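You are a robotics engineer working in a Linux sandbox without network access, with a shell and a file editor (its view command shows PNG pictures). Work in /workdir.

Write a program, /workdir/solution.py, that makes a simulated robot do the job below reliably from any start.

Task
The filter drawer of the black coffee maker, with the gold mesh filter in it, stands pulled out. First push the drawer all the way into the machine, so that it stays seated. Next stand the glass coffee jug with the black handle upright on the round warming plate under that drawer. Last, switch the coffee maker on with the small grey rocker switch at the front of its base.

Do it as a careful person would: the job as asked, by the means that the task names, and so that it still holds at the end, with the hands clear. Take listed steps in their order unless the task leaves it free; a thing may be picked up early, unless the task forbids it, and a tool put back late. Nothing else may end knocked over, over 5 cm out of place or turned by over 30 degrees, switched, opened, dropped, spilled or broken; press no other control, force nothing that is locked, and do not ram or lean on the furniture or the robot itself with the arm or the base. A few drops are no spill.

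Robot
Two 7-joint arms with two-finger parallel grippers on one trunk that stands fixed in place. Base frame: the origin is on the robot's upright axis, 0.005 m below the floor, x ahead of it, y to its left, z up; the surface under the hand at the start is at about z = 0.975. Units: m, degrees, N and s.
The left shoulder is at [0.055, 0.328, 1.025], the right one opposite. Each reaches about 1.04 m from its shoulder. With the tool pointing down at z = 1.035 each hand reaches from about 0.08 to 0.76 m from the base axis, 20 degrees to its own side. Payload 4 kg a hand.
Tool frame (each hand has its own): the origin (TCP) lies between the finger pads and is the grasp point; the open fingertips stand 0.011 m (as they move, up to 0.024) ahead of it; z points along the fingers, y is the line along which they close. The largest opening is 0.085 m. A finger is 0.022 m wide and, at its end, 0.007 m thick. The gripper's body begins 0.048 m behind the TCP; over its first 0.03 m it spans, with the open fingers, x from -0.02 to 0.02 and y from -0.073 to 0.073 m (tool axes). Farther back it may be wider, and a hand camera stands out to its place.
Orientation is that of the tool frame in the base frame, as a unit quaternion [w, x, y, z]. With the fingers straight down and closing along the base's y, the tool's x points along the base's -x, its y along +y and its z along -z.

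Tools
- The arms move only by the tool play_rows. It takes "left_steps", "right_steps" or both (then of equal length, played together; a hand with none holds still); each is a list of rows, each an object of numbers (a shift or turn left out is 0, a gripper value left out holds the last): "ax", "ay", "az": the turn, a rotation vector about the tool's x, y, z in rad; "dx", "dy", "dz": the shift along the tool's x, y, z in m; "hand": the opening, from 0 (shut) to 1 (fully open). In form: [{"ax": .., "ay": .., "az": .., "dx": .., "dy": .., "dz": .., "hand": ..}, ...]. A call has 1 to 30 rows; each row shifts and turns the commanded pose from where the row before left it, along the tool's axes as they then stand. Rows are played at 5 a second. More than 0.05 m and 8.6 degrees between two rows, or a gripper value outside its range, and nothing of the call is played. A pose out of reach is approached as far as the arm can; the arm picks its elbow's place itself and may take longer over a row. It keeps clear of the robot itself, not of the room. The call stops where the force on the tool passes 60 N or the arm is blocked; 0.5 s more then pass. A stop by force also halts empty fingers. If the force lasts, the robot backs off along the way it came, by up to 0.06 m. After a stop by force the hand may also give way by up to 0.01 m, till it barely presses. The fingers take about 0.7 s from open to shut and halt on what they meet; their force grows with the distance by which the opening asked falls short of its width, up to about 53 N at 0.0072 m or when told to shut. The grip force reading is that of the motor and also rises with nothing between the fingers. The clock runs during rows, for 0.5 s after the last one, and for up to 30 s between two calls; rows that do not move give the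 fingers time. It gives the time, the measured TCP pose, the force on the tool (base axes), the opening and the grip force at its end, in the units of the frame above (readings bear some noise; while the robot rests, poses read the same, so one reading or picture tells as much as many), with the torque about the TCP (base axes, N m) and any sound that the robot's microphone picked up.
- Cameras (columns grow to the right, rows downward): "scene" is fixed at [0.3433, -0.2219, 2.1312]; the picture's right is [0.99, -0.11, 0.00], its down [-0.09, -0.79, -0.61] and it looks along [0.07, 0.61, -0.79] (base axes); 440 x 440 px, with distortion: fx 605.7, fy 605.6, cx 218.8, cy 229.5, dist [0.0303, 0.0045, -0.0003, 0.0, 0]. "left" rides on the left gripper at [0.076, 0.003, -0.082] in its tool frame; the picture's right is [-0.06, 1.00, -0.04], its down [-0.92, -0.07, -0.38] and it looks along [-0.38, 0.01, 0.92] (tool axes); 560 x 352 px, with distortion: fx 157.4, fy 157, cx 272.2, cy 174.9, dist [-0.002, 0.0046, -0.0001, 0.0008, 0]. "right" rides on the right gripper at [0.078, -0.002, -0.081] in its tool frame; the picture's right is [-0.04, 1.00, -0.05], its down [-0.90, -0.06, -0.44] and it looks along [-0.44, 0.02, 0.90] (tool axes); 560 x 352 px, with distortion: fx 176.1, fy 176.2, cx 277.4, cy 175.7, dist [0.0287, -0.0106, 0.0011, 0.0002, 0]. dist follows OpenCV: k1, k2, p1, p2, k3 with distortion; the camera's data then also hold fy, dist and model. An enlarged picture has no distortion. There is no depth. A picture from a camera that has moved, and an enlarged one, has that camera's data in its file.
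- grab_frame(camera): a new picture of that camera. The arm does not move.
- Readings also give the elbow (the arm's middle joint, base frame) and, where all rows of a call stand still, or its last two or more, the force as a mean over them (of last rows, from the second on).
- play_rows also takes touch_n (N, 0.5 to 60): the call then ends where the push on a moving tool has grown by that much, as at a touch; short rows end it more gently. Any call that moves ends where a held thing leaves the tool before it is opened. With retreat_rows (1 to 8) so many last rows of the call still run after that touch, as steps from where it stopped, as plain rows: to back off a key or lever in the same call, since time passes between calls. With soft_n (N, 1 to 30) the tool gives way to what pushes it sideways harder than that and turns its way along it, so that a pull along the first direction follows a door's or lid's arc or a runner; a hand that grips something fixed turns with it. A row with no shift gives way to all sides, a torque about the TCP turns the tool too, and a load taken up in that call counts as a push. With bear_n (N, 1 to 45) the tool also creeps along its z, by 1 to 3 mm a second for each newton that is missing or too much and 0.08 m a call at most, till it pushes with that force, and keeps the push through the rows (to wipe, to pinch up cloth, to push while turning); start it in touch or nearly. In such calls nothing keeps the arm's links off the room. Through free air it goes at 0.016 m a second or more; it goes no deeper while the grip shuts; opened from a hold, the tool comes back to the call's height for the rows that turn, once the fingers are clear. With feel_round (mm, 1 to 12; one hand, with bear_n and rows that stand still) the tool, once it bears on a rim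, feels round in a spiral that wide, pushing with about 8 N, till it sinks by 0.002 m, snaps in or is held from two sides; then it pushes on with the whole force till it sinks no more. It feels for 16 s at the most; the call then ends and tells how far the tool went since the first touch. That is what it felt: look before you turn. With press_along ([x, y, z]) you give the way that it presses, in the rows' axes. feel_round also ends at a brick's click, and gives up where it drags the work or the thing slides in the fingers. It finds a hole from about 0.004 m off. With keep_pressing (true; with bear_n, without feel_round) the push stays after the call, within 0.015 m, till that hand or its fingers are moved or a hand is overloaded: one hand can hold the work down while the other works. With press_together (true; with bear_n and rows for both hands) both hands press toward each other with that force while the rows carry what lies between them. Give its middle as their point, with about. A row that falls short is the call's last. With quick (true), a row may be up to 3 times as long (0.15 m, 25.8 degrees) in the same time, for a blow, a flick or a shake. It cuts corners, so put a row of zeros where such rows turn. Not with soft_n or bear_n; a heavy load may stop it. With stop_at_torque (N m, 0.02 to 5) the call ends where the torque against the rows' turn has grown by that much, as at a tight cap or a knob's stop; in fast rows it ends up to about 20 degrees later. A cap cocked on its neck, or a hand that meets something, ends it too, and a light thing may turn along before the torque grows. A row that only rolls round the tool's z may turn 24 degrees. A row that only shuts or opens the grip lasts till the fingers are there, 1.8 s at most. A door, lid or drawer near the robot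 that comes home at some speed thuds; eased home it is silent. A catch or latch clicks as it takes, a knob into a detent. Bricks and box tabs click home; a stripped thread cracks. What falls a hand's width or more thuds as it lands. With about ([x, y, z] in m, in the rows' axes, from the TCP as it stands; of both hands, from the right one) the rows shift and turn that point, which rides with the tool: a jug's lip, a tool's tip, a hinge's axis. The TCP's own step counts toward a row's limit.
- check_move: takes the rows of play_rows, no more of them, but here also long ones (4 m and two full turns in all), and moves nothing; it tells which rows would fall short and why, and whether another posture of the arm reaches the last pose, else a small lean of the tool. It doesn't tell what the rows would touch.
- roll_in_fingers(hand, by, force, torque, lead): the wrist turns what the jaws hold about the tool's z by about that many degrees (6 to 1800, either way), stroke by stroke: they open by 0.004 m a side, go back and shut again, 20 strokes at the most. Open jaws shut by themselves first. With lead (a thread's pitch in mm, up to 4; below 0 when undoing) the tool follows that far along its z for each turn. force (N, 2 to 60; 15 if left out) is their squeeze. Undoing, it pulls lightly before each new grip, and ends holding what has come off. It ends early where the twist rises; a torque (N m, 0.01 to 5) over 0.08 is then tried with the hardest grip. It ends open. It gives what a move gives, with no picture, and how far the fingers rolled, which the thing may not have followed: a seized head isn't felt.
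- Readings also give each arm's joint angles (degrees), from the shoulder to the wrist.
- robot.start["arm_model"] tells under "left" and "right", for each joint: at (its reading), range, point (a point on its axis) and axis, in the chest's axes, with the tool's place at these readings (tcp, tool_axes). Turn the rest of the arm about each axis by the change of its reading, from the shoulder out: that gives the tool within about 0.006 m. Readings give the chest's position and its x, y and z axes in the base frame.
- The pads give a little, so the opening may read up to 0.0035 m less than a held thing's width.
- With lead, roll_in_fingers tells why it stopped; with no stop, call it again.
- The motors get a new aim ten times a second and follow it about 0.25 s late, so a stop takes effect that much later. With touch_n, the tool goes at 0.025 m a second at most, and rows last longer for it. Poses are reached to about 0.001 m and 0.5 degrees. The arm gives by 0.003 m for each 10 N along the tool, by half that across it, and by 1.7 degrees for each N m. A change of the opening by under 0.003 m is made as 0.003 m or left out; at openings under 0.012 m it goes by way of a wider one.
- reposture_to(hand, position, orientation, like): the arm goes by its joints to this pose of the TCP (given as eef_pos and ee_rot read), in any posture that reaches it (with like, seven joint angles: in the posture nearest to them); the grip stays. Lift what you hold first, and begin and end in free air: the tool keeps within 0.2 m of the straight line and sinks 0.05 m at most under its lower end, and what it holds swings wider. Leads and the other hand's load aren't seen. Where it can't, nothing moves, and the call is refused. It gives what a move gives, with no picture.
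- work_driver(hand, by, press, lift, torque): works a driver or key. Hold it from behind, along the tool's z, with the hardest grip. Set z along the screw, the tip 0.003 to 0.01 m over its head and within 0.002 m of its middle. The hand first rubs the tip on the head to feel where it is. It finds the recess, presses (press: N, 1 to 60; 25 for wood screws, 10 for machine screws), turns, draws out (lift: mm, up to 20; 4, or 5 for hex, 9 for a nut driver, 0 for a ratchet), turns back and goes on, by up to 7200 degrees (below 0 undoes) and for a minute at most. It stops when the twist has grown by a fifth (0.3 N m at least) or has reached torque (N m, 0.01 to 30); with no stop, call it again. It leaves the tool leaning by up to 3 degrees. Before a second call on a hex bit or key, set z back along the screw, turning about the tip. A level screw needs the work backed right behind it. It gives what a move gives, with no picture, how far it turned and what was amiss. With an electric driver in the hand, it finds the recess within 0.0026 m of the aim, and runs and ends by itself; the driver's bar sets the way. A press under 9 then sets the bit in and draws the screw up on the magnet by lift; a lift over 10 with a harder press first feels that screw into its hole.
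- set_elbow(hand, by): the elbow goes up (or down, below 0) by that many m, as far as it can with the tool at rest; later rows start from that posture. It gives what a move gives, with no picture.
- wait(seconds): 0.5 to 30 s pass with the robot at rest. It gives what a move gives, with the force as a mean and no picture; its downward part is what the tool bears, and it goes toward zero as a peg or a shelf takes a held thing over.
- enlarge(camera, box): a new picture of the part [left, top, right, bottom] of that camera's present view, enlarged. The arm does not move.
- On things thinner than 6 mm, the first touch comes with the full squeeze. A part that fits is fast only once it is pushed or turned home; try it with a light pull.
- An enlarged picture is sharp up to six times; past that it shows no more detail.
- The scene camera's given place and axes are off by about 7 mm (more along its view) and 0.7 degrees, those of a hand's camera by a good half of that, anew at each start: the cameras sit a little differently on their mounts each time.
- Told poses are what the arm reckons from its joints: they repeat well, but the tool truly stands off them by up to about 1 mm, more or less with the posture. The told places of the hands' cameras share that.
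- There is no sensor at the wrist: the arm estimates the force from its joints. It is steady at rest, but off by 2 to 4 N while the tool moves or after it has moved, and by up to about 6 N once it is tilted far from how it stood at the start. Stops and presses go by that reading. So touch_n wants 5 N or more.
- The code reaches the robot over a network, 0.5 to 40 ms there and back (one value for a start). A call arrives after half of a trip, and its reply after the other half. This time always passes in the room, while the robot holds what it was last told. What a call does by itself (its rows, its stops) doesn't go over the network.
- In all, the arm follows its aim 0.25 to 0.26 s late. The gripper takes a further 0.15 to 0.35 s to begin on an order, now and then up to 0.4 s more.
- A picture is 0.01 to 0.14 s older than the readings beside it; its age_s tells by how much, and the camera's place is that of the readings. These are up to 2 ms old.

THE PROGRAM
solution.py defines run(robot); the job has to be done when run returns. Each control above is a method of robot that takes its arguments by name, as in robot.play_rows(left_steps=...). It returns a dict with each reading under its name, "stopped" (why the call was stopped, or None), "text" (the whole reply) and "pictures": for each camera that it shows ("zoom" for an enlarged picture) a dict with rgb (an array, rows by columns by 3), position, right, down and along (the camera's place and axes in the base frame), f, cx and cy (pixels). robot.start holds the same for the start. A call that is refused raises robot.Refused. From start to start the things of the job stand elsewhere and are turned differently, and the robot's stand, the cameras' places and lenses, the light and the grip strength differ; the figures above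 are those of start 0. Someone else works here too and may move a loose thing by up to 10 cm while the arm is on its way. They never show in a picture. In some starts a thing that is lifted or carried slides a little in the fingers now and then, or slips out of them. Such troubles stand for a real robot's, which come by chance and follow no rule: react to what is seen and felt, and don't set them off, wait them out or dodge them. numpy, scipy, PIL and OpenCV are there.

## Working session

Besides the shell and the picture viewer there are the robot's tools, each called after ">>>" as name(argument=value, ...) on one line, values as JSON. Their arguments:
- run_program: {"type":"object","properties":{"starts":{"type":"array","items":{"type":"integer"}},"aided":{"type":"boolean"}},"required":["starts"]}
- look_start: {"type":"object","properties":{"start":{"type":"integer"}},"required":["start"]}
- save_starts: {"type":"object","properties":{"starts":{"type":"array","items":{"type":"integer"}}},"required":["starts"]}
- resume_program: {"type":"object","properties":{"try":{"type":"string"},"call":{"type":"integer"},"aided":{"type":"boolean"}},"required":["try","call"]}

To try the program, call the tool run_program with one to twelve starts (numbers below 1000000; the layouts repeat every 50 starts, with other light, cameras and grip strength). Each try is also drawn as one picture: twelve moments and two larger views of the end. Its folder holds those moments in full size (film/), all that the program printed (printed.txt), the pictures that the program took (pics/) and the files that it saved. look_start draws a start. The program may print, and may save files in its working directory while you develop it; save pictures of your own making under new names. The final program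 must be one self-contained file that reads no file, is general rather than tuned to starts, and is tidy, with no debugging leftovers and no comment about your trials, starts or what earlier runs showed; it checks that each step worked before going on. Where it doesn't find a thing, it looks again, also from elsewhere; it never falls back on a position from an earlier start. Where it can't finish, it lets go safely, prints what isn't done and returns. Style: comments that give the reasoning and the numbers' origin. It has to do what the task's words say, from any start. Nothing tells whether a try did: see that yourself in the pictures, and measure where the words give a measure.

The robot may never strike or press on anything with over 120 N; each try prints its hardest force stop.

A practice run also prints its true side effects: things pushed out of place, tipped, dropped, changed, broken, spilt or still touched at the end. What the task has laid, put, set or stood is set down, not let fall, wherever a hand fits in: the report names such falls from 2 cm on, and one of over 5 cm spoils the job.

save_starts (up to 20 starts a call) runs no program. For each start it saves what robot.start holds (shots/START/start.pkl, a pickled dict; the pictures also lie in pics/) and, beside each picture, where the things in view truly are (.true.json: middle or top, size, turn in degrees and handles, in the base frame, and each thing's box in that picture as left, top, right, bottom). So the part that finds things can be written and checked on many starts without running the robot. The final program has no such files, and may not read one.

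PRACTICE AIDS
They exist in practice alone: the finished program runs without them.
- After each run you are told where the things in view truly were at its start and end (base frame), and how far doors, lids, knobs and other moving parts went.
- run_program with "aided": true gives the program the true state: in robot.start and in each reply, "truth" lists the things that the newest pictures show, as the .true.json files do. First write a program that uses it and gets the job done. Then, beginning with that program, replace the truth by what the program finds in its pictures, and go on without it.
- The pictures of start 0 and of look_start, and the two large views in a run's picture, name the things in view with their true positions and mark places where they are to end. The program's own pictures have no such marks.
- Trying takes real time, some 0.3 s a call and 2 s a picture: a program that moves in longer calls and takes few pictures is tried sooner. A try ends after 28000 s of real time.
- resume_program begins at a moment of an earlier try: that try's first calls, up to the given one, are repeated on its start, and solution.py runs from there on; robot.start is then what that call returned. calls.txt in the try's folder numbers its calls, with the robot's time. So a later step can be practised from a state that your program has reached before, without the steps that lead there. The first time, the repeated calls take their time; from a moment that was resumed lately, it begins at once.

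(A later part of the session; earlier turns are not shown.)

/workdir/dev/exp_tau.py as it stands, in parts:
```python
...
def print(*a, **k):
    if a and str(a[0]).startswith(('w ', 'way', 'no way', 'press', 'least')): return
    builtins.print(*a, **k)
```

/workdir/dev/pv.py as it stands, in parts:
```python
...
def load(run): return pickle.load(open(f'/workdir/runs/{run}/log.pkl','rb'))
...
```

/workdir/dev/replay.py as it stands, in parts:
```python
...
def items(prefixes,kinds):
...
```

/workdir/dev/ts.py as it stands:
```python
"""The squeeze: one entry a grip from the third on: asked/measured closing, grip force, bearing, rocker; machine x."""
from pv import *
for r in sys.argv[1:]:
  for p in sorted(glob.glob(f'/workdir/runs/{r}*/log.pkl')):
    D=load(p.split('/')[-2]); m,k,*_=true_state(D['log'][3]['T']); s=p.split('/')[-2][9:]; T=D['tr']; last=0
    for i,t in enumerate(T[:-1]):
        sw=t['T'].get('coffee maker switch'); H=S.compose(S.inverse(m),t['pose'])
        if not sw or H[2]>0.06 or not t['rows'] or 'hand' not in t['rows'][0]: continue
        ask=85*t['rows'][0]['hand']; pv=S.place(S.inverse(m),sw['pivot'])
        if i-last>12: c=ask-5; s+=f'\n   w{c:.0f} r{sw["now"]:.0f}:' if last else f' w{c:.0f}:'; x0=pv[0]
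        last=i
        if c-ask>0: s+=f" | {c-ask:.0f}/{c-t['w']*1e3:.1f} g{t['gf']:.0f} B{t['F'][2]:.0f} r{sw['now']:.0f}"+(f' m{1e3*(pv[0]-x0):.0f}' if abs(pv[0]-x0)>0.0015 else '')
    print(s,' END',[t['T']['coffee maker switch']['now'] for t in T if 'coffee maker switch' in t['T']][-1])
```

>>> run_program(starts=[83,84,85,86,88,89,125,115], aided=true)

```text
start 83: the program ran to its end; ended at 279 s after 179 calls; force stops 0; side effects: none; picture: runs/061_start83/film.png
truly, at the start (base frame, m): filter drawer middle [0.649, 0.397, 1.086], slid to 0.1081 (shut 0.0, open 0.117); coffee carafe middle [0.527, 0.442, 0.926], turned 90.0 degrees; warming plate top [0.779, 0.383, 0.898], turned -96.0 degrees; coffee maker switch middle [0.696, 0.392, 0.878], turned to -12.0 degrees (shut -12.0, open 12.0); floral pot lid middle [0.551, 0.135, 0.957], turned -96.0 degrees; glass turntable plate middle [0.544, -0.079, 0.925], turned -96.0 degrees; glass turntable plate middle [0.544, -0.075, 0.916], turned -96.0 degrees; baking sheet middle [0.553, 0.011, 0.899], turned -94.0 degrees; mesh coffee filter middle [0.669, 0.395, 1.099], turned -96.0 degrees; baking sheet middle [0.553, 0.015, 0.887], turned -96.0 degrees; baking sheet middle [0.552, 0.02, 0.875], turned -98.0 degrees; drying mat middle [0.574, -0.008, 0.862], turned -96.0 degrees
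truly, at the end (base frame, m): filter drawer middle [0.759, 0.388, 1.086], slid to 0.0 (shut 0.0, open 0.117); coffee carafe middle [0.761, 0.381, 0.963], turned -73.0 degrees; warming plate top [0.782, 0.385, 0.898], turned -97.0 degrees; coffee maker switch middle [0.698, 0.395, 0.879], turned to 12.0 degrees (shut -12.0, open 12.0); floral pot lid middle [0.551, 0.135, 0.957], turned -96.0 degrees; mesh coffee filter middle [0.779, 0.385, 1.099], turned -97.0 degrees; glass turntable plate middle [0.544, -0.079, 0.925], turned -96.0 degrees; glass turntable plate middle [0.544, -0.075, 0.916], turned -96.0 degrees; baking sheet middle [0.553, 0.011, 0.899], turned -94.0 degrees; water tank middle [0.771, 0.277, 0.987], turned -97.0 degrees; baking sheet middle [0.553, 0.015, 0.887], turned -96.0 degrees; baking sheet middle [0.552, 0.02, 0.875], turned -98.0 degrees; drying mat middle [0.574, -0.008, 0.862], turned -96.0 degrees; coffee maker middle [0.808, 0.348, 1.019], turned -97.0 degrees; little wooden sign middle [0.797, 0.136, 0.949], turned -96.0 degrees
truly, parts that move: filter drawer slides from 0 (shut) to 117 (open) mm: 108.1 at the start, -0 to 108.1 on the way, 0 at the end; coffee maker switch turns from -12 (shut) to 12 (open) degrees: -12 at the start, -12 to 12 on the way, 12 at the end; cup cupboard left door turns from 0 (shut) to 86 (open) degrees: 0 at the start, 0 to 0 on the way, 0 at the end; towel drawer slides from 0 (shut) to 356 (open) mm: 0 at the start, 0 to 0 on the way, 0 at the end
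swing M88 122/123; M88 122/123; M79 -1/0; - 
 turn -187 6mm p90 c13.8; swing 
 place 203 12mm p45 c5.9; swing R87 -11/-12; 
 sq c0.1 w25 24 149 100; R87 13/12; M89 -1/0;

start 84: the program ran to its end; ended at 344 s after 236 calls; force stops 0; side effects: none; picture: runs/061_start84/film.png
truly, at the start (base frame, m): filter drawer middle [0.569, 0.48, 1.091], slid to 0.1167 (shut 0.0, open 0.119); coffee carafe middle [0.46, 0.43, 0.929], turned -96.0 degrees; warming plate top [0.708, 0.494, 0.9], turned -85.0 degrees; coffee maker switch middle [0.623, 0.486, 0.881], turned to -12.0 degrees (shut -12.0, open 12.0); mesh coffee filter middle [0.589, 0.482, 1.105], turned -85.0 degrees; glass turntable plate middle [0.565, -0.012, 0.927], turned -85.0 degrees; glass turntable plate middle [0.565, -0.008, 0.917], turned -85.0 degrees; floral pot lid middle [0.53, 0.204, 0.961], turned -85.0 degrees; baking sheet middle [0.557, 0.079, 0.9], turned -83.0 degrees; baking sheet middle [0.556, 0.082, 0.888], turned -85.0 degrees; baking sheet middle [0.556, 0.086, 0.877], turned -87.0 degrees; drying mat middle [0.582, 0.063, 0.864], turned -85.0 degrees
truly, at the end (base frame, m): filter drawer middle [0.686, 0.493, 1.091], slid to 0.0 (shut 0.0, open 0.119); coffee carafe middle [0.691, 0.482, 0.967], turned -62.0 degrees; warming plate top [0.709, 0.495, 0.9], turned -85.0 degrees; coffee maker switch middle [0.624, 0.488, 0.882], turned to 12.0 degrees (shut -12.0, open 12.0); floral pot lid middle [0.53, 0.204, 0.961], turned -85.0 degrees; mesh coffee filter middle [0.707, 0.494, 1.105], turned -85.0 degrees; glass turntable plate middle [0.565, -0.012, 0.927], turned -85.0 degrees; glass turntable plate middle [0.565, -0.008, 0.917],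 turned -85.0 degrees; water tank middle [0.72, 0.385, 0.99], turned -85.0 degrees; baking sheet middle [0.557, 0.079, 0.9], turned -83.0 degrees; baking sheet middle [0.556, 0.082, 0.888], turned -85.0 degrees; baking sheet middle [0.556, 0.086, 0.877], turned -87.0 degrees; coffee maker middle [0.743, 0.463, 1.024], turned -85.0 degrees; drying mat middle [0.582, 0.063, 0.864], turned -85.0 degrees; little wooden sign middle [0.775, 0.251, 0.946], turned -85.0 degrees
truly, parts that move: filter drawer slides from 0 (shut) to 119 (open) mm: 116.7 at the start, -0 to 116.7 on the way, 0 at the end; coffee maker switch turns from -12 (shut) to 12 (open) degrees: -12 at the start, -12 to 12 on the way, 12 at the end; cup cupboard left door turns from 0 (shut) to 86 (open) degrees: 0 at the start, 0 to 0 on the way, 0 at the end; towel drawer slides from 0 (shut) to 361 (open) mm: 0 at the start, 0 to 0 on the way, 0 at the end
swing M81 130/130; M84 130/130; M85 -1/0; - 
 turn 41 12mm p90 c1.9; 
 turn 41 12mm p90 c2.3; 
 turn 41 12mm p90 c1.7; 
 place 203 12mm p39 c3.6; swing R73 -14/-12; 
 sq c0.5 w25 32 149 -90; R78 11/12; 
 sq c0.2 w25 24 149 -90; B71; R79 12/12; M77 -1/0;

start 85: the program ran to its end; ended at 381 s after 241 calls; force stops 0; side effects: none; picture: runs/061_start85/film.png
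truly, at the start (base frame, m): filter drawer middle [0.531, 0.441, 1.116], slid to 0.1196 (shut 0.0, open 0.12); coffee carafe middle [0.472, 0.42, 0.952], turned -174.0 degrees; coffee maker switch middle [0.588, 0.442, 0.903], turned to -12.0 degrees (shut -12.0, open 12.0); mesh coffee filter middle [0.552, 0.441, 1.13], turned -90.0 degrees; plastic bowl lid middle [0.658, -0.321, 1.013], turned 90.0 degrees; round storage lid middle [0.61, -0.479, 0.968], turned -90.0 degrees; dish rack middle [0.64, -0.426, 0.954], turned -90.0 degrees; glass turntable plate middle [0.485, -0.056, 0.952], turned -90.0 degrees; glass turntable plate middle [0.485, -0.052, 0.942], turned -90.0 degrees; dishwasher latch middle [0.307, -0.266, 0.776], slid to 0.0 (shut 0.0, open 0.053); stemless wine glass middle [0.67, -0.229, 0.941], turned -87.0 degrees; wooden drain board middle [0.645, -0.424, 0.889], turned -90.0 degrees; floral pot lid middle [0.469, 0.166, 0.986], turned -90.0 degrees; tub lid middle [0.702, -0.473, 0.976], turned -90.0 degrees; lid middle [0.747, -0.218, 0.98], turned -89.0 degrees; empty jam jar middle [0.747, -0.218, 0.935], turned -89.0 degrees
truly, at the end (base frame, m): filter drawer middle [0.654, 0.444, 1.116], slid to 0.0 (shut 0.0, open 0.12); coffee carafe middle [0.658, 0.434, 0.991], turned -68.0 degrees; coffee maker switch middle [0.59, 0.445, 0.904], turned to 12.0 degrees (shut -12.0, open 12.0); floral pot lid middle [0.469, 0.166, 0.986], turned -90.0 degrees; plastic bowl lid middle [0.658, -0.321, 1.013], turned 90.0 degrees; round storage lid middle [0.61, -0.479, 0.968], turned -90.0 degrees; dish rack middle [0.64, -0.426, 0.954], turned -90.0 degrees; mesh coffee filter middle [0.674, 0.444, 1.13], turned -91.0 degrees; glass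 turntable plate middle [0.485, -0.056, 0.952], turned -90.0 degrees; glass turntable plate middle [0.485, -0.052, 0.942], turned -90.0 degrees; dishwasher latch middle [0.307, -0.266, 0.776], slid to 0.0 (shut 0.0, open 0.053); stemless wine glass middle [0.67, -0.229, 0.941], turned -87.0 degrees; water tank middle [0.677, 0.332, 1.015], turned -91.0 degrees; wooden drain board middle [0.645, -0.424, 0.889], turned -90.0 degrees; tub lid middle [0.702, -0.473, 0.976], turned -90.0 degrees; coffee maker middle [0.708, 0.409, 1.048], turned -91.0 degrees
truly, parts that move: filter drawer slides from 0 (shut) to 120 (open) mm: 119.6 at the start, -0 to 119.6 on the way, 0 at the end; coffee maker switch turns from -12 (shut) to 12 (open) degrees: -12 at the start, -12 to 12 on the way, 12 at the end; dishwasher latch slides from 0 (shut) to 53 (open) mm: 0 at the start, 0 to 0 on the way, 0 at the end; cup cupboard left door turns from 0 (shut) to 86 (open) degrees: 0 at the start, 0 to 0 on the way, 0 at the end; towel drawer slides from 0 (shut) to 366 (open) mm: -0 at the start, -0 to -0 on the way, -0 at the end
M77 129/131; M73 131/131; B!61; M82 0/0; - 
 turn 113 6mm p90 c6.5; 
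 place 203 13mm p45 c4.1; swing R81 -11/-12; 
 sq c0.2 w25 24 149 -90; R81 7/6; 
 sq c0.2 w25 24 149 -90; B72; R80 -11/-12; 
 sq c0.2 w25 24 149 -90; R84 12/12; M87 -1/0;

start 86: the program ran to its end; ended at 321 s after 220 calls; force stops 0; side effects: none; picture: runs/061_start86/film.png
truly, at the start (base frame, m): filter drawer middle [0.572, 0.418, 1.118], slid to 0.117 (shut 0.0, open 0.122); coffee carafe middle [0.398, 0.381, 0.952], turned 32.0 degrees; warming plate top [0.712, 0.412, 0.923], turned -92.0 degrees; coffee maker switch middle [0.624, 0.416, 0.903], turned to -12.0 degrees (shut -12.0, open 12.0); plastic bowl lid middle [0.664, -0.359, 1.013], turned 88.0 degrees; dish rack middle [0.641, -0.464, 0.954], turned -92.0 degrees; stemless wine glass middle [0.664, -0.25, 0.941], turned -92.0 degrees; round storage lid middle [0.608, -0.527, 0.968], turned -92.0 degrees; lid middle [0.758, -0.258, 0.98], turned -92.0 degrees; wooden drain board middle [0.646, -0.462, 0.888], turned -92.0 degrees; tub lid middle [0.701, -0.513, 0.976], turned -92.0 degrees; glass turntable plate middle [0.5, -0.082, 0.95], turned -92.0 degrees; glass turntable plate middle [0.5, -0.078, 0.939], turned -92.0 degrees; empty jam jar middle [0.758, -0.258, 0.935], turned -92.0 degrees; mesh coffee filter middle [0.592, 0.417, 1.132], turned -92.0 degrees; upturned tumbler middle [0.848, -0.211, 0.979], turned -99.0 degrees
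truly, at the end (base frame, m): filter drawer middle [0.69, 0.414, 1.118], slid to 0.0 (shut 0.0, open 0.122); coffee carafe middle [0.691, 0.406, 0.991], turned -69.0 degrees; warming plate top [0.713, 0.413, 0.923], turned -93.0 degrees; coffee maker switch middle [0.625, 0.416, 0.903], turned to 12.0 degrees (shut -12.0, open 12.0); plastic bowl lid middle [0.664, -0.359, 1.013], turned 88.0 degrees; dish rack middle [0.641, -0.464, 0.954], turned -92.0 degrees; stemless wine glass middle [0.664, -0.25, 0.941], turned -92.0 degrees; round storage lid middle [0.608, -0.527, 0.968], turned -92.0 degrees; lid middle [0.758, -0.258, 0.98], turned -92.0 degrees; wooden drain board middle [0.646, -0.462, 0.888], turned -92.0 degrees; tub lid middle [0.701, -0.513, 0.976], turned -92.0 degrees; glass turntable plate middle [0.5, -0.082, 0.95], turned -92.0 degrees; floral pot lid middle [0.494, 0.143, 0.985], turned -92.0 degrees; glass turntable plate middle [0.5, -0.078, 0.939], turned -92.0 degrees; empty jam jar middle [0.758, -0.258, 0.935], turned -92.0 degrees; water tank middle [0.71, 0.299, 1.015], turned -93.0 degrees
truly, parts that move: filter drawer slides from 0 (shut) to 122 (open) mm: 117 at the start, -0 to 117 on the way, 0 at the end; coffee maker switch turns from -12 (shut) to 12 (open) degrees: -12 at the start, -12 to 12 on the way, 12 at the end
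M84 126/127; M85 127/127; M71 -2/0; - 
 turn -94 13mm p90 c2.4; 
 place 203 13mm p45 c3.5; J!100 78,1; Beginning anew: the jug has been moved
J!100 78,1; 
 place 203 13mm p45 c4.1; R81 -11/-12; 
 sq c0.1 w26 16 149 -90; R79 0/-1; 
 sq c0.1 w26 16 149 -90; R83 13/12; M86 -1/0;

start 88: the program ran to its end; ended at 324 s after 219 calls; force stops 0; side effects: none; picture: runs/061_start88/film.png
truly, at the start (base frame, m): filter drawer middle [0.577, 0.494, 1.215], slid to 0.1131 (shut 0.0, open 0.131); coffee carafe middle [0.479, 0.538, 1.037], turned -97.0 degrees; warming plate top [0.714, 0.507, 1.005], turned -85.0 degrees; coffee maker switch middle [0.621, 0.498, 0.984], turned to -12.0 degrees (shut -12.0, open 12.0); floral pot lid middle [0.52, 0.187, 1.07], turned -85.0 degrees; dishwasher latch middle [0.385, -0.293, 0.845], slid to 0.0 (shut 0.0, open 0.057); mesh coffee filter middle [0.599, 0.496, 1.23], turned -85.0 degrees; glass turntable plate middle [0.558, -0.05, 1.035], turned -85.0 degrees; glass turntable plate middle [0.558, -0.045, 1.024], turned -85.0 degrees; baking sheet middle [0.549, 0.05, 1.005], turned -83.0 degrees; water tank middle [0.728, 0.387, 1.104], turned -85.0 degrees; baking sheet middle [0.548, 0.054, 0.993], turned -85.0 degrees; baking sheet middle [0.547, 0.059, 0.98], turned -87.0 degrees; dishwasher stop button middle [0.351, -0.214, 0.769], slid to -0.0 (shut 0.0, open 0.003); dishwasher hot wash button middle [0.348, -0.179, 0.769], slid to -0.0 (shut 0.0, open 0.003); drying mat middle [0.575, 0.034, 0.966], turned -85.0 degrees
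truly, at the end (base frame, m): filter drawer middle [0.69, 0.506, 1.215], slid to 0.0 (shut 0.0, open 0.131); coffee carafe middle [0.695, 0.497, 1.078], turned -55.0 degrees; warming plate top [0.716, 0.508, 1.005], turned -86.0 degrees; coffee maker switch middle [0.622, 0.501, 0.985], turned to 12.0 degrees (shut -12.0, open 12.0); dishwasher latch middle [0.385, -0.293, 0.845], slid to 0.0 (shut 0.0, open 0.057); floral pot lid middle [0.52, 0.187, 1.07], turned -85.0 degrees; glass turntable plate middle [0.558, -0.05, 1.035], turned -85.0 degrees; glass turntable plate middle [0.558, -0.045, 1.024], turned -85.0 degrees; water tank middle [0.727, 0.388, 1.104], turned -85.0 degrees; dishwasher stop button middle [0.351, -0.214, 0.769], slid to -0.0 (shut 0.0, open 0.003); dishwasher hot wash button middle [0.348, -0.179, 0.769], slid to -0.0 (shut 0.0, open 0.003); plastic bowl lid middle [0.77, -0.317, 1.102], turned 95.0 degrees; dishwasher program dial middle [0.373, -0.514, 0.773], turned to 0.0 degrees (shut 0.0, open 180.0); dishwasher heated dry button middle [0.344, -0.143, 0.769], slid to -0.0 (shut 0.0, open 0.003); dish rack middle [0.76, -0.434, 1.041], turned -85.0 degrees; stemless wine glass middle [0.756, -0.194, 1.025], turned -84.0 degrees
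truly, parts that move: filter drawer slides from 0 (shut) to 131 (open) mm: 113.1 at the start, -0 to 113.1 on the way, 0 at the end; coffee maker switch turns from -12 (shut) to 12 (open) degrees: -12 at the start, -12 to 12 on the way, 12 at the end; dishwasher latch slides from 0 (shut) to 57 (open) mm: 0 at the start, 0 to 0 on the way, 0 at the end; dishwasher stop button slides from 0 (shut) to 3 (open) mm: -0 at the start, -0 to -0 on the way, -0 at the end; dishwasher hot wash button slides from 0 (shut) to 3 (open) mm: -0 at the start, -0 to -0 on the way, -0 at the end; dishwasher program dial turns from 0 (shut) to 180 (open) degrees: 0 at the start, 0 to 0 on the way, 0 at the end; dishwasher heated dry button slides from 0 (shut) to 3 (open) mm: -0 at the start, -0 to -0 on the way, -0 at the end; towel drawer slides from 0 (shut) to 397 (open) mm: 0 at the start, 0 to 0 on the way, 0 at the end
M77 6,2,-1,0.4,k1 117/115; M80 115/115; B75; M85 0/0; - 
 turn 26 7mm p90 c6.6; J!100 74,0; Beginning anew: the jug has been moved
J!100 90,0; - 
 turn 26 14mm p90 c1.5; H72; 
 place 210 14mm p30 c1.9; 
 place 210 14mm p30 c1.7; J87 5,-1; R81 -12/-12; 
 sq c0.0 w25 24 143 110; R83 11/12; 
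 sq c0.0 w25 24 143 110; R82 12/12; M86 -0/0;

start 89: the program ran to its end; ended at 421 s after 296 calls; force stops 0; side effects: none; picture: runs/061_start89/film.png
truly, at the start (base frame, m): filter drawer middle [0.524, 0.499, 1.12], slid to 0.1124 (shut 0.0, open 0.122); coffee carafe middle [0.471, 0.529, 0.954], turned 159.0 degrees; warming plate top [0.659, 0.51, 0.925], turned -85.0 degrees; coffee maker switch middle [0.572, 0.503, 0.905], turned to -12.0 degrees (shut -12.0, open 12.0); mesh coffee filter middle [0.544, 0.501, 1.134], turned -85.0 degrees; round storage lid middle [0.666, -0.422, 0.969], turned -86.0 degrees; plastic bowl lid middle [0.703, -0.259, 1.015], turned 95.0 degrees; floral pot lid middle [0.475, 0.216, 0.983], turned -86.0 degrees; dish rack middle [0.692, -0.366, 0.956], turned -85.0 degrees; dishwasher latch middle [0.345, -0.231, 0.776], slid to 0.0 (shut 0.0, open 0.053); glass turntable plate middle [0.507, -0.006, 0.951], turned -85.0 degrees; wooden drain board middle [0.697, -0.364, 0.891], turned -85.0 degrees; glass turntable plate middle [0.507, -0.002, 0.941], turned -85.0 degrees; stemless wine glass middle [0.689, -0.137, 0.943], turned -85.0 degrees; tub lid middle [0.758, -0.409, 0.978], turned -85.0 degrees; dishwasher program dial middle [0.331, -0.437, 0.709], turned to 0.0 degrees (shut 0.0, open 180.0)
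truly, at the end (base frame, m): filter drawer middle [0.637, 0.509, 1.12], slid to 0.0 (shut 0.0, open 0.122); coffee carafe middle [0.639, 0.501, 0.993], turned -63.0 degrees; warming plate top [0.66, 0.511, 0.925], turned -86.0 degrees; coffee maker switch middle [0.573, 0.504, 0.906], turned to 11.6 degrees (shut -12.0, open 12.0); floral pot lid middle [0.475, 0.216, 0.983], turned -86.0 degrees; mesh coffee filter middle [0.657, 0.51, 1.134], turned -86.0 degrees; round storage lid middle [0.666, -0.422, 0.969], turned -86.0 degrees; water tank middle [0.67, 0.398, 1.017], turned -86.0 degrees; plastic bowl lid middle [0.703, -0.259, 1.015], turned 95.0 degrees; dish rack middle [0.692, -0.366, 0.956], turned -85.0 degrees; dishwasher latch middle [0.345, -0.231, 0.776], slid to 0.0 (shut 0.0, open 0.053); baking sheet middle [0.499, 0.088, 0.923], turned -84.0 degrees; baking sheet middle [0.499, 0.089, 0.911], turned -85.0 degrees; baking sheet middle [0.499, 0.094, 0.901], turned -87.0 degrees; glass turntable plate middle [0.507, -0.006, 0.951], turned -85.0 degrees; wooden drain board middle [0.697, -0.364, 0.891], turned -85.0 degrees
truly, parts that move: filter drawer slides from 0 (shut) to 122 (open) mm: 112.4 at the start, -0 to 112.4 on the way, 0 at the end; coffee maker switch turns from -12 (shut) to 12 (open) degrees: -12 at the start, -12 to 12 on the way, 11.6 at the end; dishwasher latch slides from 0 (shut) to 53 (open) mm: 0 at the start, 0 to 0 on the way, 0 at the end; dishwasher program dial turns from 0 (shut) to 180 (open) degrees: 0 at the start, 0 to 0 on the way, 0 at the end; cup cupboard left door turns from 0 (shut) to 86 (open) degrees: 0 at the start, 0 to 0 on the way, 0 at the end; towel drawer slides from 0 (shut) to 370 (open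) mm: 0 at the start, 0 to 0 on the way, 0 at the end
M84 123/122; M80 124/122; B!63; B75; M79 -1/0; - - 
 turn 96 6mm p90 c7.0; swing - 
 turn 49 13mm p90 c1.9; 
 place 203 13mm p45 c4.1; swing R86 -10/-12; 
 sq c0.2 w26 24 149 -90; B74; R86 11/9; 
 sq c0.2 w26 24 149 -90; B72; R87 11/10; 
 sq c0.2 w26 24 149 -90; B71; R89 13/12; M88 -2/0;

start 125: the program ran to its end; ended at 405 s after 270 calls; force stops 0; side effects: none; picture: runs/061_start125/film.png
truly, at the start (base frame, m): filter drawer middle [0.587, 0.423, 1.221], slid to 0.1156 (shut 0.0, open 0.131); coffee carafe middle [0.488, 0.422, 1.042], turned -98.0 degrees; coffee maker switch middle [0.633, 0.423, 0.989], turned to -12.0 degrees (shut -12.0, open 12.0); floral pot lid middle [0.504, 0.121, 1.074], turned -90.0 degrees; mesh coffee filter middle [0.609, 0.423, 1.237], turned -90.0 degrees; glass turntable plate middle [0.521, -0.119, 1.04], turned -90.0 degrees; dishwasher latch middle [0.326, -0.348, 0.85], slid to 0.0 (shut 0.0, open 0.058); glass turntable plate middle [0.521, -0.115, 1.028], turned -90.0 degrees; plastic bowl lid middle [0.709, -0.406, 1.108], turned 90.0 degrees; stemless wine glass middle [0.704, -0.283, 1.03], turned -90.0 degrees; water tank middle [0.73, 0.301, 1.11], turned -90.0 degrees; baking sheet middle [0.52, -0.018, 1.009], turned -88.0 degrees; dish rack middle [0.689, -0.523, 1.046], turned -90.0 degrees; drying mat middle [0.546, -0.037, 0.971], turned -90.0 degrees; baking sheet middle [0.52, -0.014, 0.997], turned -90.0 degrees; baking sheet middle [0.52, -0.01, 0.985], turned -92.0 degrees
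truly, at the end (base frame, m): filter drawer middle [0.711, 0.425, 1.221], slid to 0.0 (shut 0.0, open 0.131); coffee carafe middle [0.72, 0.414, 1.084], turned -63.0 degrees; coffee maker switch middle [0.642, 0.429, 0.99], turned to 12.0 degrees (shut -12.0, open 12.0); glass turntable plate middle [0.521, -0.119, 1.04], turned -90.0 degrees; dishwasher latch middle [0.326, -0.348, 0.85], slid to 0.0 (shut 0.0, open 0.058); glass turntable plate middle [0.521, -0.115, 1.028], turned -90.0 degrees; floral pot lid middle [0.504, 0.121, 1.074], turned -90.0 degrees; plastic bowl lid middle [0.709, -0.406, 1.108], turned 90.0 degrees; stemless wine glass middle [0.704, -0.283, 1.03], turned -90.0 degrees; baking sheet middle [0.52, -0.018, 1.009], turned -88.0 degrees; water tank middle [0.733, 0.303, 1.11], turned -93.0 degrees; dish rack middle [0.689, -0.523, 1.046], turned -90.0 degrees; drying mat middle [0.546, -0.037, 0.971], turned -90.0 degrees; baking sheet middle [0.52, -0.014, 0.997], turned -90.0 degrees; baking sheet middle [0.52, -0.01, 0.985], turned -92.0 degrees; wooden drain board middle [0.694, -0.521, 0.974], turned -90.0 degrees
truly, parts that move: filter drawer slides from 0 (shut) to 131 (open) mm: 115.6 at the start, -0 to 115.6 on the way, 0 at the end; coffee maker switch turns from -12 (shut) to 12 (open) degrees: -12 at the start, -12 to 12 on the way, 12 at the end; dishwasher latch slides from 0 (shut) to 58 (open) mm: 0 at the start, 0 to 0 on the way, 0 at the end; towel drawer slides from 0 (shut) to 399 (open) mm: 0 at the start, 0 to 0 on the way, 0 at the end
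M79 10,1,2,1.8,k6 122/117; M85 5,3,1,0.2,k5 120/117; B!61 5,3,1,0.2,k5; M85 7,3,0,-0.4,k8 1/0; FJ76 5,0; - 
 turn 22 14mm p90 c2.2; H78 7,0; 
 place 210 14mm p30 c2.2; 
 place 210 14mm p30 c2.0; J90 7,-1; H86 5,-1; R82 -11/-12; 
 sq c0.0 w26 24 143 110; R85 10/12; 
 sq c0.0 w26 24 143 110; R84 10/12; 
 sq c0.0 w26 24 143 110; R84 10/12; 
 sq c0.0 w26 24 143 110; R85 11/12; M90 1/0;

start 115: the program ran to its end; ended at 292 s after 208 calls; force stops 0; side effects: none; picture: runs/061_start115/film.png
truly, at the start (base frame, m): filter drawer middle [0.511, 0.475, 1.224], slid to 0.1266 (shut 0.0, open 0.132); coffee carafe middle [0.435, 0.458, 1.044], turned -130.0 degrees; coffee maker switch middle [0.569, 0.478, 0.99], turned to -12.0 degrees (shut -12.0, open 12.0); floral pot lid middle [0.452, 0.171, 1.079], turned -87.0 degrees; mesh coffee filter middle [0.534, 0.476, 1.239], turned -87.0 degrees; glass turntable plate middle [0.48, -0.072, 1.041], turned -87.0 degrees; water tank middle [0.672, 0.36, 1.112], turned -87.0 degrees; glass turntable plate middle [0.48, -0.067, 1.03], turned -87.0 degrees; plastic bowl lid middle [0.683, -0.351, 1.11], turned 93.0 degrees; stemless wine glass middle [0.673, -0.226, 1.032], turned -87.0 degrees; dish rack middle [0.668, -0.469, 1.048], turned -87.0 degrees; round storage lid middle [0.637, -0.543, 1.062], turned -87.0 degrees; baking sheet middle [0.475, 0.03, 1.01], turned -86.0 degrees; baking sheet middle [0.475, 0.034, 0.998], turned -87.0 degrees; baking sheet middle [0.475, 0.038, 0.986], turned -89.0 degrees; wooden drain board middle [0.673, -0.467, 0.975], turned -87.0 degrees
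truly, at the end (base frame, m): filter drawer middle [0.639, 0.481, 1.224], slid to 0.0 (shut 0.0, open 0.132); coffee carafe middle [0.646, 0.468, 1.086], turned -57.0 degrees; coffee maker switch middle [0.569, 0.478, 0.991], turned to 12.0 degrees (shut -12.0, open 12.0); glass turntable plate middle [0.48, -0.072, 1.041], turned -87.0 degrees; glass turntable plate middle [0.48, -0.067, 1.03], turned -87.0 degrees; plastic bowl lid middle [0.683, -0.351, 1.11], turned 93.0 degrees; floral pot lid middle [0.452, 0.171, 1.079], turned -87.0 degrees; stemless wine glass middle [0.673, -0.226, 1.032], turned -87.0 degrees; dish rack middle [0.668, -0.469, 1.048], turned -87.0 degrees; round storage lid middle [0.637, -0.543, 1.062], turned -87.0 degrees; wooden drain board middle [0.673, -0.467, 0.975], turned -87.0 degrees; water tank middle [0.672, 0.36, 1.112], turned -87.0 degrees; baking sheet middle [0.475, 0.03, 1.01], turned -86.0 degrees; drying mat middle [0.502, 0.012, 0.972], turned -87.0 degrees; baking sheet middle [0.475, 0.034, 0.998], turned -87.0 degrees; baking sheet middle [0.475, 0.038, 0.986], turned -89.0 degrees
truly, parts that move: filter drawer slides from 0 (shut) to 132 (open) mm: 126.6 at the start, -0 to 126.6 on the way, 0 at the end; coffee maker switch turns from -12 (shut) to 12 (open) degrees: -12 at the start, -12 to 12 on the way, 12 at the end
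M79 5,-0,-1,-0.2,k-0 127/127; M78 127/127; B!56; M82 -0/0; - 
 turn 58 14mm p90 c3.5; swing 
 place 210 14mm p45 c2.8; R80 -12/-12; 
 sq c0.0 w26 24 143 -70; R85 13/12; M87 -1/0;
```

```bash
cd /workdir && cat dev/ts3.py; python3 - <<'E'
import pickle,glob
for d in sorted(glob.glob('runs/061_*')):
    L=pickle.load(open(d+'/log.pkl','rb'))
    tr=L['tr'] if isinstance(L,dict) else None
    print(d,[(i,t['heard']) for i,t in enumerate(tr) if t.get('heard')])
E
```

```text
"""The end of each squeeze: forces before the retreat, height of the lower tip, rocker before and after."""
from pv import *
for r in sys.argv[1:]:
  for p in sorted(glob.glob(f'/workdir/runs/{r}*/log.pkl')):
    D=load(p.split('/')[-2]); T=D['tr']
    if len(D['log'])<4: continue
    try: m,k,*_=true_state(D['log'][3]['T'])
    except KeyError: continue
    near=[i for i,t in enumerate(T) if t['rows'] and 'hand' in t['rows'][0] and S.compose(S.inverse(m),t['pose'])[2]<0.06 and 'coffee maker switch' in t['T']]
    ends=[i for i,j in zip(near,near[1:]+[9999]) if j-i>12]; begs=[j for i,j in zip([-99]+near,near) if j-i>12]
    for b,i in zip(begs,ends):
        t=T[i]; sw=t['T']['coffee maker switch']; H=S.compose(S.inverse(m),t['pose']); pv=S.place(S.inverse(m),sw['pivot']); w=t['w']; tip=S.tip_reach(w)
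        c=[S.place(H,[(x,s*w/2,tip) for x in (-.011,.011)])-pv for s in (-1,1)]; c.sort(key=lambda a:a[:,2].mean()); lo=c[0][c[0][:,0].argmax()]
        F=S.rotation(m).inv().apply(t['F']); after=[u['T']['coffee maker switch']['now'] for u in T[i:i+14] if 'coffee maker switch' in u['T']][-1]
        print(p.split('/')[-2].replace('start',''),'k%.2f'%k,'in%.0f B%.0f g%.0f z%.1f'%(-F[0],F[2],t['gf'],lo[2]*1e3/k),'r%.0f>%.0f>%.0f'%(T[b]['T']['coffee maker switch']['now'],sw['now'],after),'WIPE' if after<sw['now']-1.5 else '')
runs/061_start115 [(68, 'thud')]
runs/061_start125 []
runs/061_start83 []
runs/061_start84 []
runs/061_start85 []
runs/061_start86 [(36, 'thud')]
runs/061_start88 []
runs/061_start89 []
```

```bash
cd /workdir && timeout 100 python3 dev/ts.py 061_start85 | head -80
```

```text
85 w25: | 1/-0.1 g2 B13 r-12 | 4/1.9 g5 B13 r-9 | 7/16.3 g1 B4 r12
   w25 r6: | 1/-0.9 g3 B14 r6 | 4/2.3 g2 B14 r6 | 7/4.3 g4 B15 r11 | 10/5.1 g19 B16 r12 | 4/4.3 g0 B4 r-12
   w25 r-12: | 1/-1.3 g4 B22 r-12 | 4/3.9 g1 B2 r12  END 12.0
```

```bash
cd /workdir && cat dev/ts2.py; timeout 100 python3 dev/ts3.py 061_; timeout 100 python3 dev/ts2.py 061_start85 | head -90
```

```text
"""Every call near the rocker: fingertip corners in the machine's frame (mm), forces, rocker."""
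from pv import *
for r in sys.argv[1:]:
  for p in sorted(glob.glob(f'/workdir/runs/{r}*/log.pkl')):
    D=load(p.split('/')[-2]); m,k,*_=true_state(D['log'][3]['T']); T=D['tr']
    print(p,k)
    for i,t in enumerate(T):
        sw=t['T'].get('coffee maker switch'); H=S.compose(S.inverse(m),t['pose'])
        if H[2]>0.07 or not t['rows']: continue
        if sw: pv=S.place(S.inverse(m),sw['pivot']); ro=sw['now']
        off=pv-k*np.array(S.ROCKER_PIVOT); w=t['w']; tip=S.tip_reach(w)
        c=[S.place(H,[(x,s*w/2,tip) for x in (-.011,.011)])-off for s in (-1,1)]
        c.sort(key=lambda a:a[:,2].mean()); lo=c[0][c[0][:,0].argmax()]; up=c[1][c[1][:,2].argmin()]
        F=S.rotation(m).inv().apply(t['F'])
        print(i,'grip %.0f'%(85*t['rows'][0]['hand']) if 'hand' in t['rows'][0] else 'move   ','w%.1f g%.0f'%(w*1e3,t['gf']),'lo',(lo-k*np.array(S.ROCKER_PIVOT))*1e3,'up',(up-k*np.array((S.BASE[0][0],0,S.BASE[1][2])))*1e3,'F',F.round(),'r%.0f'%ro if sw else '', 'off',off[:2]*1e3)
061_115 k1.00 in2 B1 g0 z7.5 r-12>12>12 
061_125 k0.99 in-1 B0 g0 z8.7 r-12>12>12 
061_125 k0.99 in-2 B0 g0 z9.9 r12>12>12 
061_125 k0.99 in-1 B-0 g0 z10.5 r12>12>12 
061_125 k0.99 in0 B1 g0 z8.5 r12>12>12 
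061_83 k0.88 in-1 B1 g0 z10.8 r-12>12>12 
061_84 k0.90 in-1 B2 g1 z6.0 r-12>12>12 
061_84 k0.90 in0 B-2 g0 z8.2 r12>12>12 
061_85 k0.91 in1 B4 g1 z14.3 r-12>12>6 WIPE
061_85 k0.91 in0 B4 g0 z10.9 r6>-12>-12 
061_85 k0.91 in-1 B2 g1 z6.6 r-12>12>12 
061_86 k0.92 in1 B2 g0 z9.7 r-12>-1>-1 
061_86 k0.92 in-0 B-0 g0 z8.7 r-1>12>12 
061_88 k0.99 in2 B11 g5 z8.5 r-12>12>12 
061_88 k0.99 in-0 B-3 g0 z9.0 r12>12>12 
061_89 k0.92 in3 B15 g9 z8.2 r-12>8>9 
061_89 k0.92 in3 B16 g4 z9.1 r9>10>10 
061_89 k0.92 in0 B1 g0 z8.3 r10>12>12 
/workdir/runs/061_start85/log.pkl 0.9106382978723403
105 move    w33.6 g0 lo [-16.71  -0.41   6.18] up [-5.04 31.25  6.66] F [ 0. -1.  2.] r-12 off [3.65 4.  ]
106 move    w33.6 g0 lo [-15.61  -0.41   6.18] up [-3.94 31.25  6.66] F [-0. -1.  0.] r-12 off [3.65 4.  ]
107 move    w33.6 g0 lo [-15.41  -0.71   0.98] up [-3.74 30.95  1.46] F [0. 0. 0.] r-12 off [3.65 4.  ]
108 move    w34.4 g1 lo [-15.92  -0.54   0.  ] up [ 5.02 11.18  1.19] F [-1.  0.  7.] r-12 off [3.65 4.  ]
109 move    w34.8 g2 lo [-15.91  -0.59  -0.26] up [-3.62 31.43  1.27] F [-4.  0. 11.] r-12 off [3.65 4.  ]
110 grip 30 w32.0 g2 lo [-13.71   0.51   0.89] up [ 5.24 11.37  1.  ] F [-3.  0. 12.] r-12 off [3.65 4.  ]
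111 move    w31.6 g2 lo [-13.47   0.63   1.18] up [ 5.19 11.38  1.03] F [-4. -0. 12.] r-12 off [3.65 4.  ]
112 grip 27 w28.8 g2 lo [-11.19   1.42   2.56] up [-3.64 31.37  1.06] F [-3.  1. 12.] r-12 off [3.65 4.  ]
113 move    w28.4 g2 lo [-10.92   1.57   2.74] up [-3.62 31.39  0.95] F [-4.  1. 12.] r-12 off [3.65 4.  ]
114 grip 24 w25.6 g2 lo [-8.74  2.34  4.53] up [-3.67 31.26  1.18] F [-2.  0. 13.] r-12 off [3.65 4.  ]
115 move    w25.2 g2 lo [-8.54  2.5   4.71] up [-3.75 31.29  1.1 ] F [-4. -0. 14.] r-12 off [3.65 4.  ]
116 grip 21 w23.6 g5 lo [-7.32  3.25  5.39] up [ 5.13 11.27  0.99] F [-2.  1. 13.] r-9 off [3.65 4.  ]
117 move    w23.6 g4 lo [-7.25  3.2   5.49] up [ 5.22 11.26  1.06] F [-4.  1. 13.] r-7 off [3.65 4.  ]
118 grip 18 w9.2 g1 lo [-0.94  6.33 13.01] up [0.34 9.4  1.01] F [-1.  0.  4.] r12 off [3.65 4.  ]
119 move    w18.8 g0 lo [-8.67  3.07 14.78] up [0.12 9.34 7.81] F [0. 1. 2.] r6 off [3.65 4.  ]
120 move    w18.8 g0 lo [-13.67   0.87  22.78] up [-4.88  7.14 15.81] F [1. 0. 1.] r6 off [3.65 4.  ]
127 move    w33.6 g0 lo [-15.99  -0.74   5.52] up [-4.06 30.84  5.9 ] F [-1.  0.  0.] r6 off [3.65 4.  ]
128 move    w33.6 g0 lo [-15.25  -0.38   5.32] up [ 5.34 10.79  5.83] F [-1.  0.  2.] r6 off [3.65 4.  ]
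129 move    w33.6 g0 lo [-14.82   0.46   0.9 ] up [ 5.75 11.62  1.46] F [ 0. -0.  2.] r6 off [3.65 4.  ]
130 move    w34.0 g2 lo [-14.94   0.04  -0.17] up [ 5.79 11.3   0.86] F [-4.  0.  8.] r6 off [3.65 4.  ]
131 move    w34.4 g2 lo [-14.97   0.01  -0.45] up [ 5.98 11.33  0.96] F [-5.  0. 11.] r6 off [3.65 4.  ]
132 move    w34.8 g2 lo [-15.14  -0.07  -0.62] up [ 6.12 11.39  1.  ] F [-5.  0. 13.] r6 off [3.65 4.  ]
133 grip 30 w32.0 g2 lo [-13.38   0.92   0.81] up [ 5.68 11.46  0.97] F [-4.  1. 13.] r6 off [3.65 4.  ]
134 move    w32.0 g2 lo [-13.18   1.02   0.91] up [ 5.88 11.56  1.07] F [-6.  1. 14.] r6 off [3.65 4.  ]
135 grip 27 w29.2 g3 lo [-11.07   1.84   2.37] up [ 5.74 11.49  1.11] F [-5.  0. 13.] r6 off [3.65 4.  ]
136 move    w28.8 g2 lo [-10.8    1.91   2.45] up [ 5.7  11.43  0.98] F [-6.  0. 13.] r6 off [3.65 4.  ]
137 grip 24 w26.4 g3 lo [-8.85  2.89  4.03] up [ 5.76 11.6   1.32] F [-4.  1. 14.] r6 off [3.65 4.  ]
138 move    w26.0 g2 lo [-8.48  3.06  4.22] up [ 5.82 11.64  1.29] F [-5.  0. 13.] r6 off [3.65 4.  ]
139 grip 21 w23.2 g2 lo [-6.21  3.86  5.33] up [ 5.91 11.51  0.91] F [-5.  0. 14.] r6 off [3.65 4.  ]
140 move    w22.8 g2 lo [-5.91  4.01  5.61] up [ 5.93 11.56  0.91] F [-6. -0. 14.] r6 off [3.65 4.  ]
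141 grip 18 w21.2 g4 lo [-4.55  4.29  6.67] up [ 6.04 11.31  1.12] F [-5.  0. 15.] r11 off [3.65 4.  ]
142 move    w21.2 g4 lo [-4.55  4.39  6.77] up [ 6.04 11.41  1.22] F [-7. -0. 16.] r11 off [3.65 4.  ]
143 grip 15 w20.4 g19 lo [-4.18  4.57  7.13] up [ 5.87 11.25  1.08] F [-6.  1. 16.] r12 off [3.65 4.  ]
144 grip 21 w21.2 g0 lo [-3.95  5.54  9.96] up [ 6.65 12.47  4.44] F [-0.  1.  4.] r-12 off [3.65 4.  ]
145 move    w21.2 g0 lo [-4.5   5.49 10.41] up [ 6.3  12.5   4.56] F [-0. -1.  3.] r-12 off [3.65 4.  ]
146 move    w21.6 g0 lo [-7.26  4.02 17.12] up [ 3.85 11.16 11.48] F [ 0. -1.  0.] r-12 off [3.65 4.  ]
154 move    w34.0 g0 lo [-16.4   -0.3    4.89] up [ 4.52 11.23  5.44] F [0. 1. 2.] r-12 off [3.65 4.  ]
155 move    w34.0 g0 lo [-15.68  -0.61   5.61] up [-3.62 31.15  6.32] F [1. 1. 2.] r-12 off [3.65 4.  ]
156 move    w34.0 g0 lo [-15.18  -0.21   0.81] up [-3.12 31.55  1.52] F [ 0. -0.  1.] r-12 off [3.65 4.  ]
157 move    w34.8 g2 lo [-15.64  -0.26  -0.24] up [-3.14 31.71  1.17] F [-2. -1.  7.] r-12 off [3.65 4.  ]
158 move    w35.2 g3 lo [-15.51  -0.25  -0.73] up [-2.84 31.81  1.12] F [-6. -1. 13.] r-12 off [3.65 4.  ]
159 move    w36.0 g4 lo [-15.68  -0.21  -1.2 ] up [-2.49 32.04  1.31] F [-7. -1. 17.] r-12 off [3.65 4.  ]
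160 move    w36.0 g4 lo [-16.04  -0.37  -1.41] up [-2.88 31.86  1.17] F [-7. -2. 19.] r-12 off [3.65 4.  ]
161 grip 30 w33.2 g4 lo [-13.75   0.51  -0.01] up [-2.84 31.81  1.13] F [-7. -1. 20.] r-12 off [3.65 4.  ]
162 move    w32.8 g4 lo [-13.52   0.61   0.25] up [ 5.87 11.59  1.15] F [-8. -2. 20.] r-12 off [3.65 4.  ]
163 grip 27 w30.0 g4 lo [-11.38   1.5    1.62] up [-2.94 31.73  1.02] F [-6. -2. 20.] r-12 off [3.65 4.  ]
164 move    w29.6 g4 lo [-11.11   1.68   1.8 ] up [-2.97 31.77  0.99] F [-8. -2. 21.] r-12 off [3.65 4.  ]
165 grip 24 w26.8 g4 lo [-8.99  2.64  3.38] up [ 5.73 11.6   1.09] F [-6. -1. 22.] r-12 off [3.65 4.  ]
166 move    w26.4 g3 lo [-8.7   2.8   3.65] up [ 5.75 11.63  1.09] F [-8. -1. 22.] r-12 off [3.65 4.  ]
167 grip 21 w21.6 g1 lo [-5.05  3.97  6.05] up [ 5.67 11.19  0.93] F [ 1. -0.  2.] r12 off [3.65 4.  ]
168 move    w21.2 g0 lo [-8.85  2.83 12.12] up [1.59 9.92 6.74] F [-1.  0.  2.] r12 off [3.65 4.  ]
169 move    w21.2 g0 lo [-13.45   0.23  20.52] up [-3.01  7.32 15.14] F [1. 0. 2.] r12 off [3.65 4.  ]
```

```bash
cd /workdir && grep -n "def grip" -A22 src/p2_arm.py; grep -n "def give" -B3 -A8 src/p2_arm.py; cat dev/x_resume.py; awk 'NR>=188 && NR<=215' runs/061_start85/calls.txt | cut -c1-260
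```

```text
88:    def grip(self, opening):
89-        """Drive the fingers to that opening; the still rows cover their lag."""
90-        return self.play([{'hand': opening / FULL_OPENING}] * 3)
91-
92-    def reposture(self, pose, joints):
93-        """Swing by the joints into that posture; where that fails, it is remembered."""
94-        with contextlib.suppress(self.robot.Refused):
95-            self.reply = self.robot.reposture_to(
96-                hand=self.side, position=pose[:3].tolist(), like=np.degrees(joints).tolist(),
97-                orientation=np.roll(rotation(pose).as_quat(), 1).tolist())
98-            if not self.reply['stopped']:
99-                return True
100-        self.refused = np.r_[self.refused, [joints]]
101-        return False
102-
103-    def reaches(self, poses):
104-        """Ask the robot itself, which also knows where its own body is."""
105-        rows = self.rows(poses, 0.3, 60.0)[:30]
106-        return not rows or 'fall short' not in self.robot.check_move(
107-            **{f'{self.side}_steps': rows})['text']
108-
109-    def forward(self, joints):
110-        """For each row of joint angles: the TCP, the tool's axes, the joints' points and axes."""
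44-        return self.free_force - self.read('contact_force')
45-
46-    @property
47:    def give(self):
48-        return self.pose[:3] - self.aim
49-
50-    def tare(self):
51-        """Count the push and the give from here, in free air; the reading is a few newtons off."""
52-        self.free_force, self.aim = self.read('contact_force'), self.pose[:3]
53-
54-    def rows(self, poses, metres, degrees):
55-        """Rows, none longer than that, that lead from here through the poses."""

_run3 = run
def run(robot):
    robot.start['pictures'] = {s: robot.grab_frame(camera=s)['pictures'][s] for s in ('left', 'right')}
    _run3(robot)
188 292.7 s play_rows
189 293.4 s play_rows
190 299.4 s play_rows
191 300.1 s play_rows
192 301.6 s play_rows
193 304.4 s play_rows
194 305.1 s play_rows
195 307.3 s play_rows
196 308.0 s play_rows
197 308.9 s play_rows
198 310.3 s check_move
199 313.5 s play_rows
200 315.6 s play_rows
201 315.6 s enlarge
202 316.0 s enlarge
203 318.1 s play_rows
204 332.4 s check_move
205 335.5 s play_rows
206 337.1 s play_rows
207 337.1 s enlarge
208 340.7 s play_rows
209 341.5 s play_rows
210 342.2 s play_rows
211 342.9 s play_rows
212 343.7 s play_rows
213 344.4 s play_rows
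214 345.2 s play_rows
215 346.7 s play_rows
```

```bash
cd /workdir && python3 - <<'E'
import pickle
L=pickle.load(open('runs/061_start85/log.pkl','rb'))
T=L['tr']
for i in (116,117,118,119,141,142,143,144,145,167):
    print(i,{k:v for k,v in T[i].items() if k not in('T','rows','pose')})
E
```

```text
116 {'q': array([-0.33510322,  0.37524579, -0.21991149,  1.97396738,  0.72256631,
        0.33684855,  0.67544242]), 'q0': array([-0.3403392 ,  0.37524579, -0.22340214,  1.97745804,  0.72082098,
        0.33161256,  0.67718775]), 'pose0': array([   0.5772    ,    0.4568    ,    0.9358    ,  113.86828094,
        -31.7720837 , -179.90903514]), 'F': array([-1.8,  0.7, 12.7]), 'M': array([-0.09, -0.03, -0.02]), 'w': 0.0236, 'gf': array(4.9), 'heard': None, 'clock': 239.4}
117 {'q': array([-0.33684855,  0.37524579, -0.22340214,  1.97222205,  0.71907565,
        0.3403392 ,  0.67893308]), 'q0': array([-0.33510322,  0.37524579, -0.21991149,  1.97396738,  0.72256631,
        0.33684855,  0.67544242]), 'pose0': array([  0.5778    ,   0.4571    ,   0.9362    , 113.58644546,
       -31.8450541 , 179.68082254]), 'F': array([-4. ,  0.6, 13.4]), 'M': array([-0.1 , -0.02, -0.03]), 'w': 0.0236, 'gf': array(4.5), 'heard': None, 'clock': 240.1}
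118 {'q': array([-0.36128316,  0.3700098 , -0.24609142,  1.96698607,  0.70511302,
        0.34557519,  0.71034901]), 'q0': array([-0.33684855,  0.37524579, -0.22340214,  1.97222205,  0.71907565,
        0.3403392 ,  0.67893308]), 'pose0': array([  0.5779    ,   0.4571    ,   0.9363    , 113.67792347,
       -31.72677111, 179.77230056]), 'F': array([-1. ,  0.5,  3.7]), 'M': array([-0.08, -0.14, -0.07]), 'w': 0.0092, 'gf': array(0.9), 'heard': None, 'clock': 241.9}
119 {'q': array([-0.37175513,  0.35604717, -0.26179939,  1.97047673,  0.69115038,
        0.3577925 ,  0.72256631]), 'q0': array([-0.36128316,  0.3700098 , -0.24609142,  1.96698607,  0.70511302,
        0.34557519,  0.71034901]), 'pose0': array([  0.5785    ,   0.4578    ,   0.9403    , 113.06194292,
       -31.79578131, 179.69648491]), 'F': array([0.3, 1.3, 1.5]), 'M': array([-0.15,  0.23, -0.08]), 'w': 0.0188, 'gf': array(0.), 'heard': None, 'clock': 244.1}
141 {'q': array([-0.34906585,  0.37524579, -0.23212879,  1.97571271,  0.73129296,
        0.32637657,  0.68242374]), 'q0': array([-0.34557519,  0.37524579, -0.2268928 ,  1.97920337,  0.73478362,
        0.32288591,  0.67718775]), 'pose0': array([  0.5788    ,   0.4578    ,   0.9362    , 113.0415134 ,
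       -32.18794701, 179.85716258]), 'F': array([-5. ,  0.2, 15. ]), 'M': array([-0.14, -0.23, -0.12]), 'w': 0.0212, 'gf': array(4.2), 'heard': None, 'clock': 299.4}
142 {'q': array([-0.35081118,  0.37699112, -0.23212879,  1.97571271,  0.73129296,
        0.32637657,  0.68242374]), 'q0': array([-0.34906585,  0.37524579, -0.23212879,  1.97571271,  0.73129296,
        0.32637657,  0.68242374]), 'pose0': array([  0.5795    ,   0.4578    ,   0.9369    , 113.0415134 ,
       -32.18794701, 179.85716258]), 'F': array([-6.7, -0.4, 16. ]), 'M': array([-0.14, -0.24, -0.11]), 'w': 0.0212, 'gf': array(4.4), 'heard': None, 'clock': 300.1}
143 {'q': array([-0.35953783,  0.37699112, -0.24085544,  1.97222205,  0.72605697,
        0.33161256,  0.69638637]), 'q0': array([-0.35081118,  0.37699112, -0.23212879,  1.97571271,  0.73129296,
        0.32637657,  0.68242374]), 'pose0': array([  0.5795    ,   0.4579    ,   0.937     , 113.0415134 ,
       -32.18794701, 179.85716258]), 'F': array([-6. ,  0.7, 16.4]), 'M': array([-0.13, -0.12, -0.31]), 'w': 0.0204, 'gf': array(18.9), 'heard': None, 'clock': 301.6}
144 {'q': array([-0.36128316,  0.37175513, -0.24260077,  1.97222205,  0.72431164,
        0.33161256,  0.6981317 ]), 'q0': array([-0.35953783,  0.37699112, -0.24085544,  1.97222205,  0.72605697,
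        0.33161256,  0.69638637]), 'pose0': array([  0.5797    ,   0.458     ,   0.9372    , 112.69177029,
       -31.96079832, 179.7890273 ]), 'F': array([-0.1,  1. ,  3.6]), 'M': array([-0.03,  0.1 , -0.06]), 'w': 0.0212, 'gf': array(0.1), 'heard': None, 'clock': 304.4}
145 {'q': array([-0.3996804 ,  0.37873645, -0.286234  ,  1.94953277,  0.68242374,
        0.36651914,  0.74700092]), 'q0': array([-0.36128316,  0.37175513, -0.24260077,  1.97222205,  0.72431164,
        0.33161256,  0.6981317 ]), 'pose0': array([  0.5801    ,   0.459     ,   0.9402    , 112.76811004,
       -32.31470927, 179.71195235]), 'F': array([-0.1, -0.7,  2.6]), 'M': array([ 0.  ,  0.01, -0.06]), 'w': 0.0212, 'gf': array(0.1), 'heard': None, 'clock': 305.1}
167 {'q': array([-0.33510322,  0.37175513, -0.21816616,  1.99142068,  0.78714349,
        0.30892328,  0.61610123]), 'q0': array([-0.33161256,  0.37350046, -0.2146755 ,  1.99491134,  0.79063415,
        0.30543262,  0.61086524]), 'pose0': array([  0.5772    ,   0.4571    ,   0.935     , 113.45628191,
       -32.74730983, 179.91437694]), 'F': array([ 0.7, -0.3,  2.4]), 'M': array([ 0.02, -0.02,  0.02]), 'w': 0.0216, 'gf': array(0.6), 'heard': None, 'clock': 354.9}
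```

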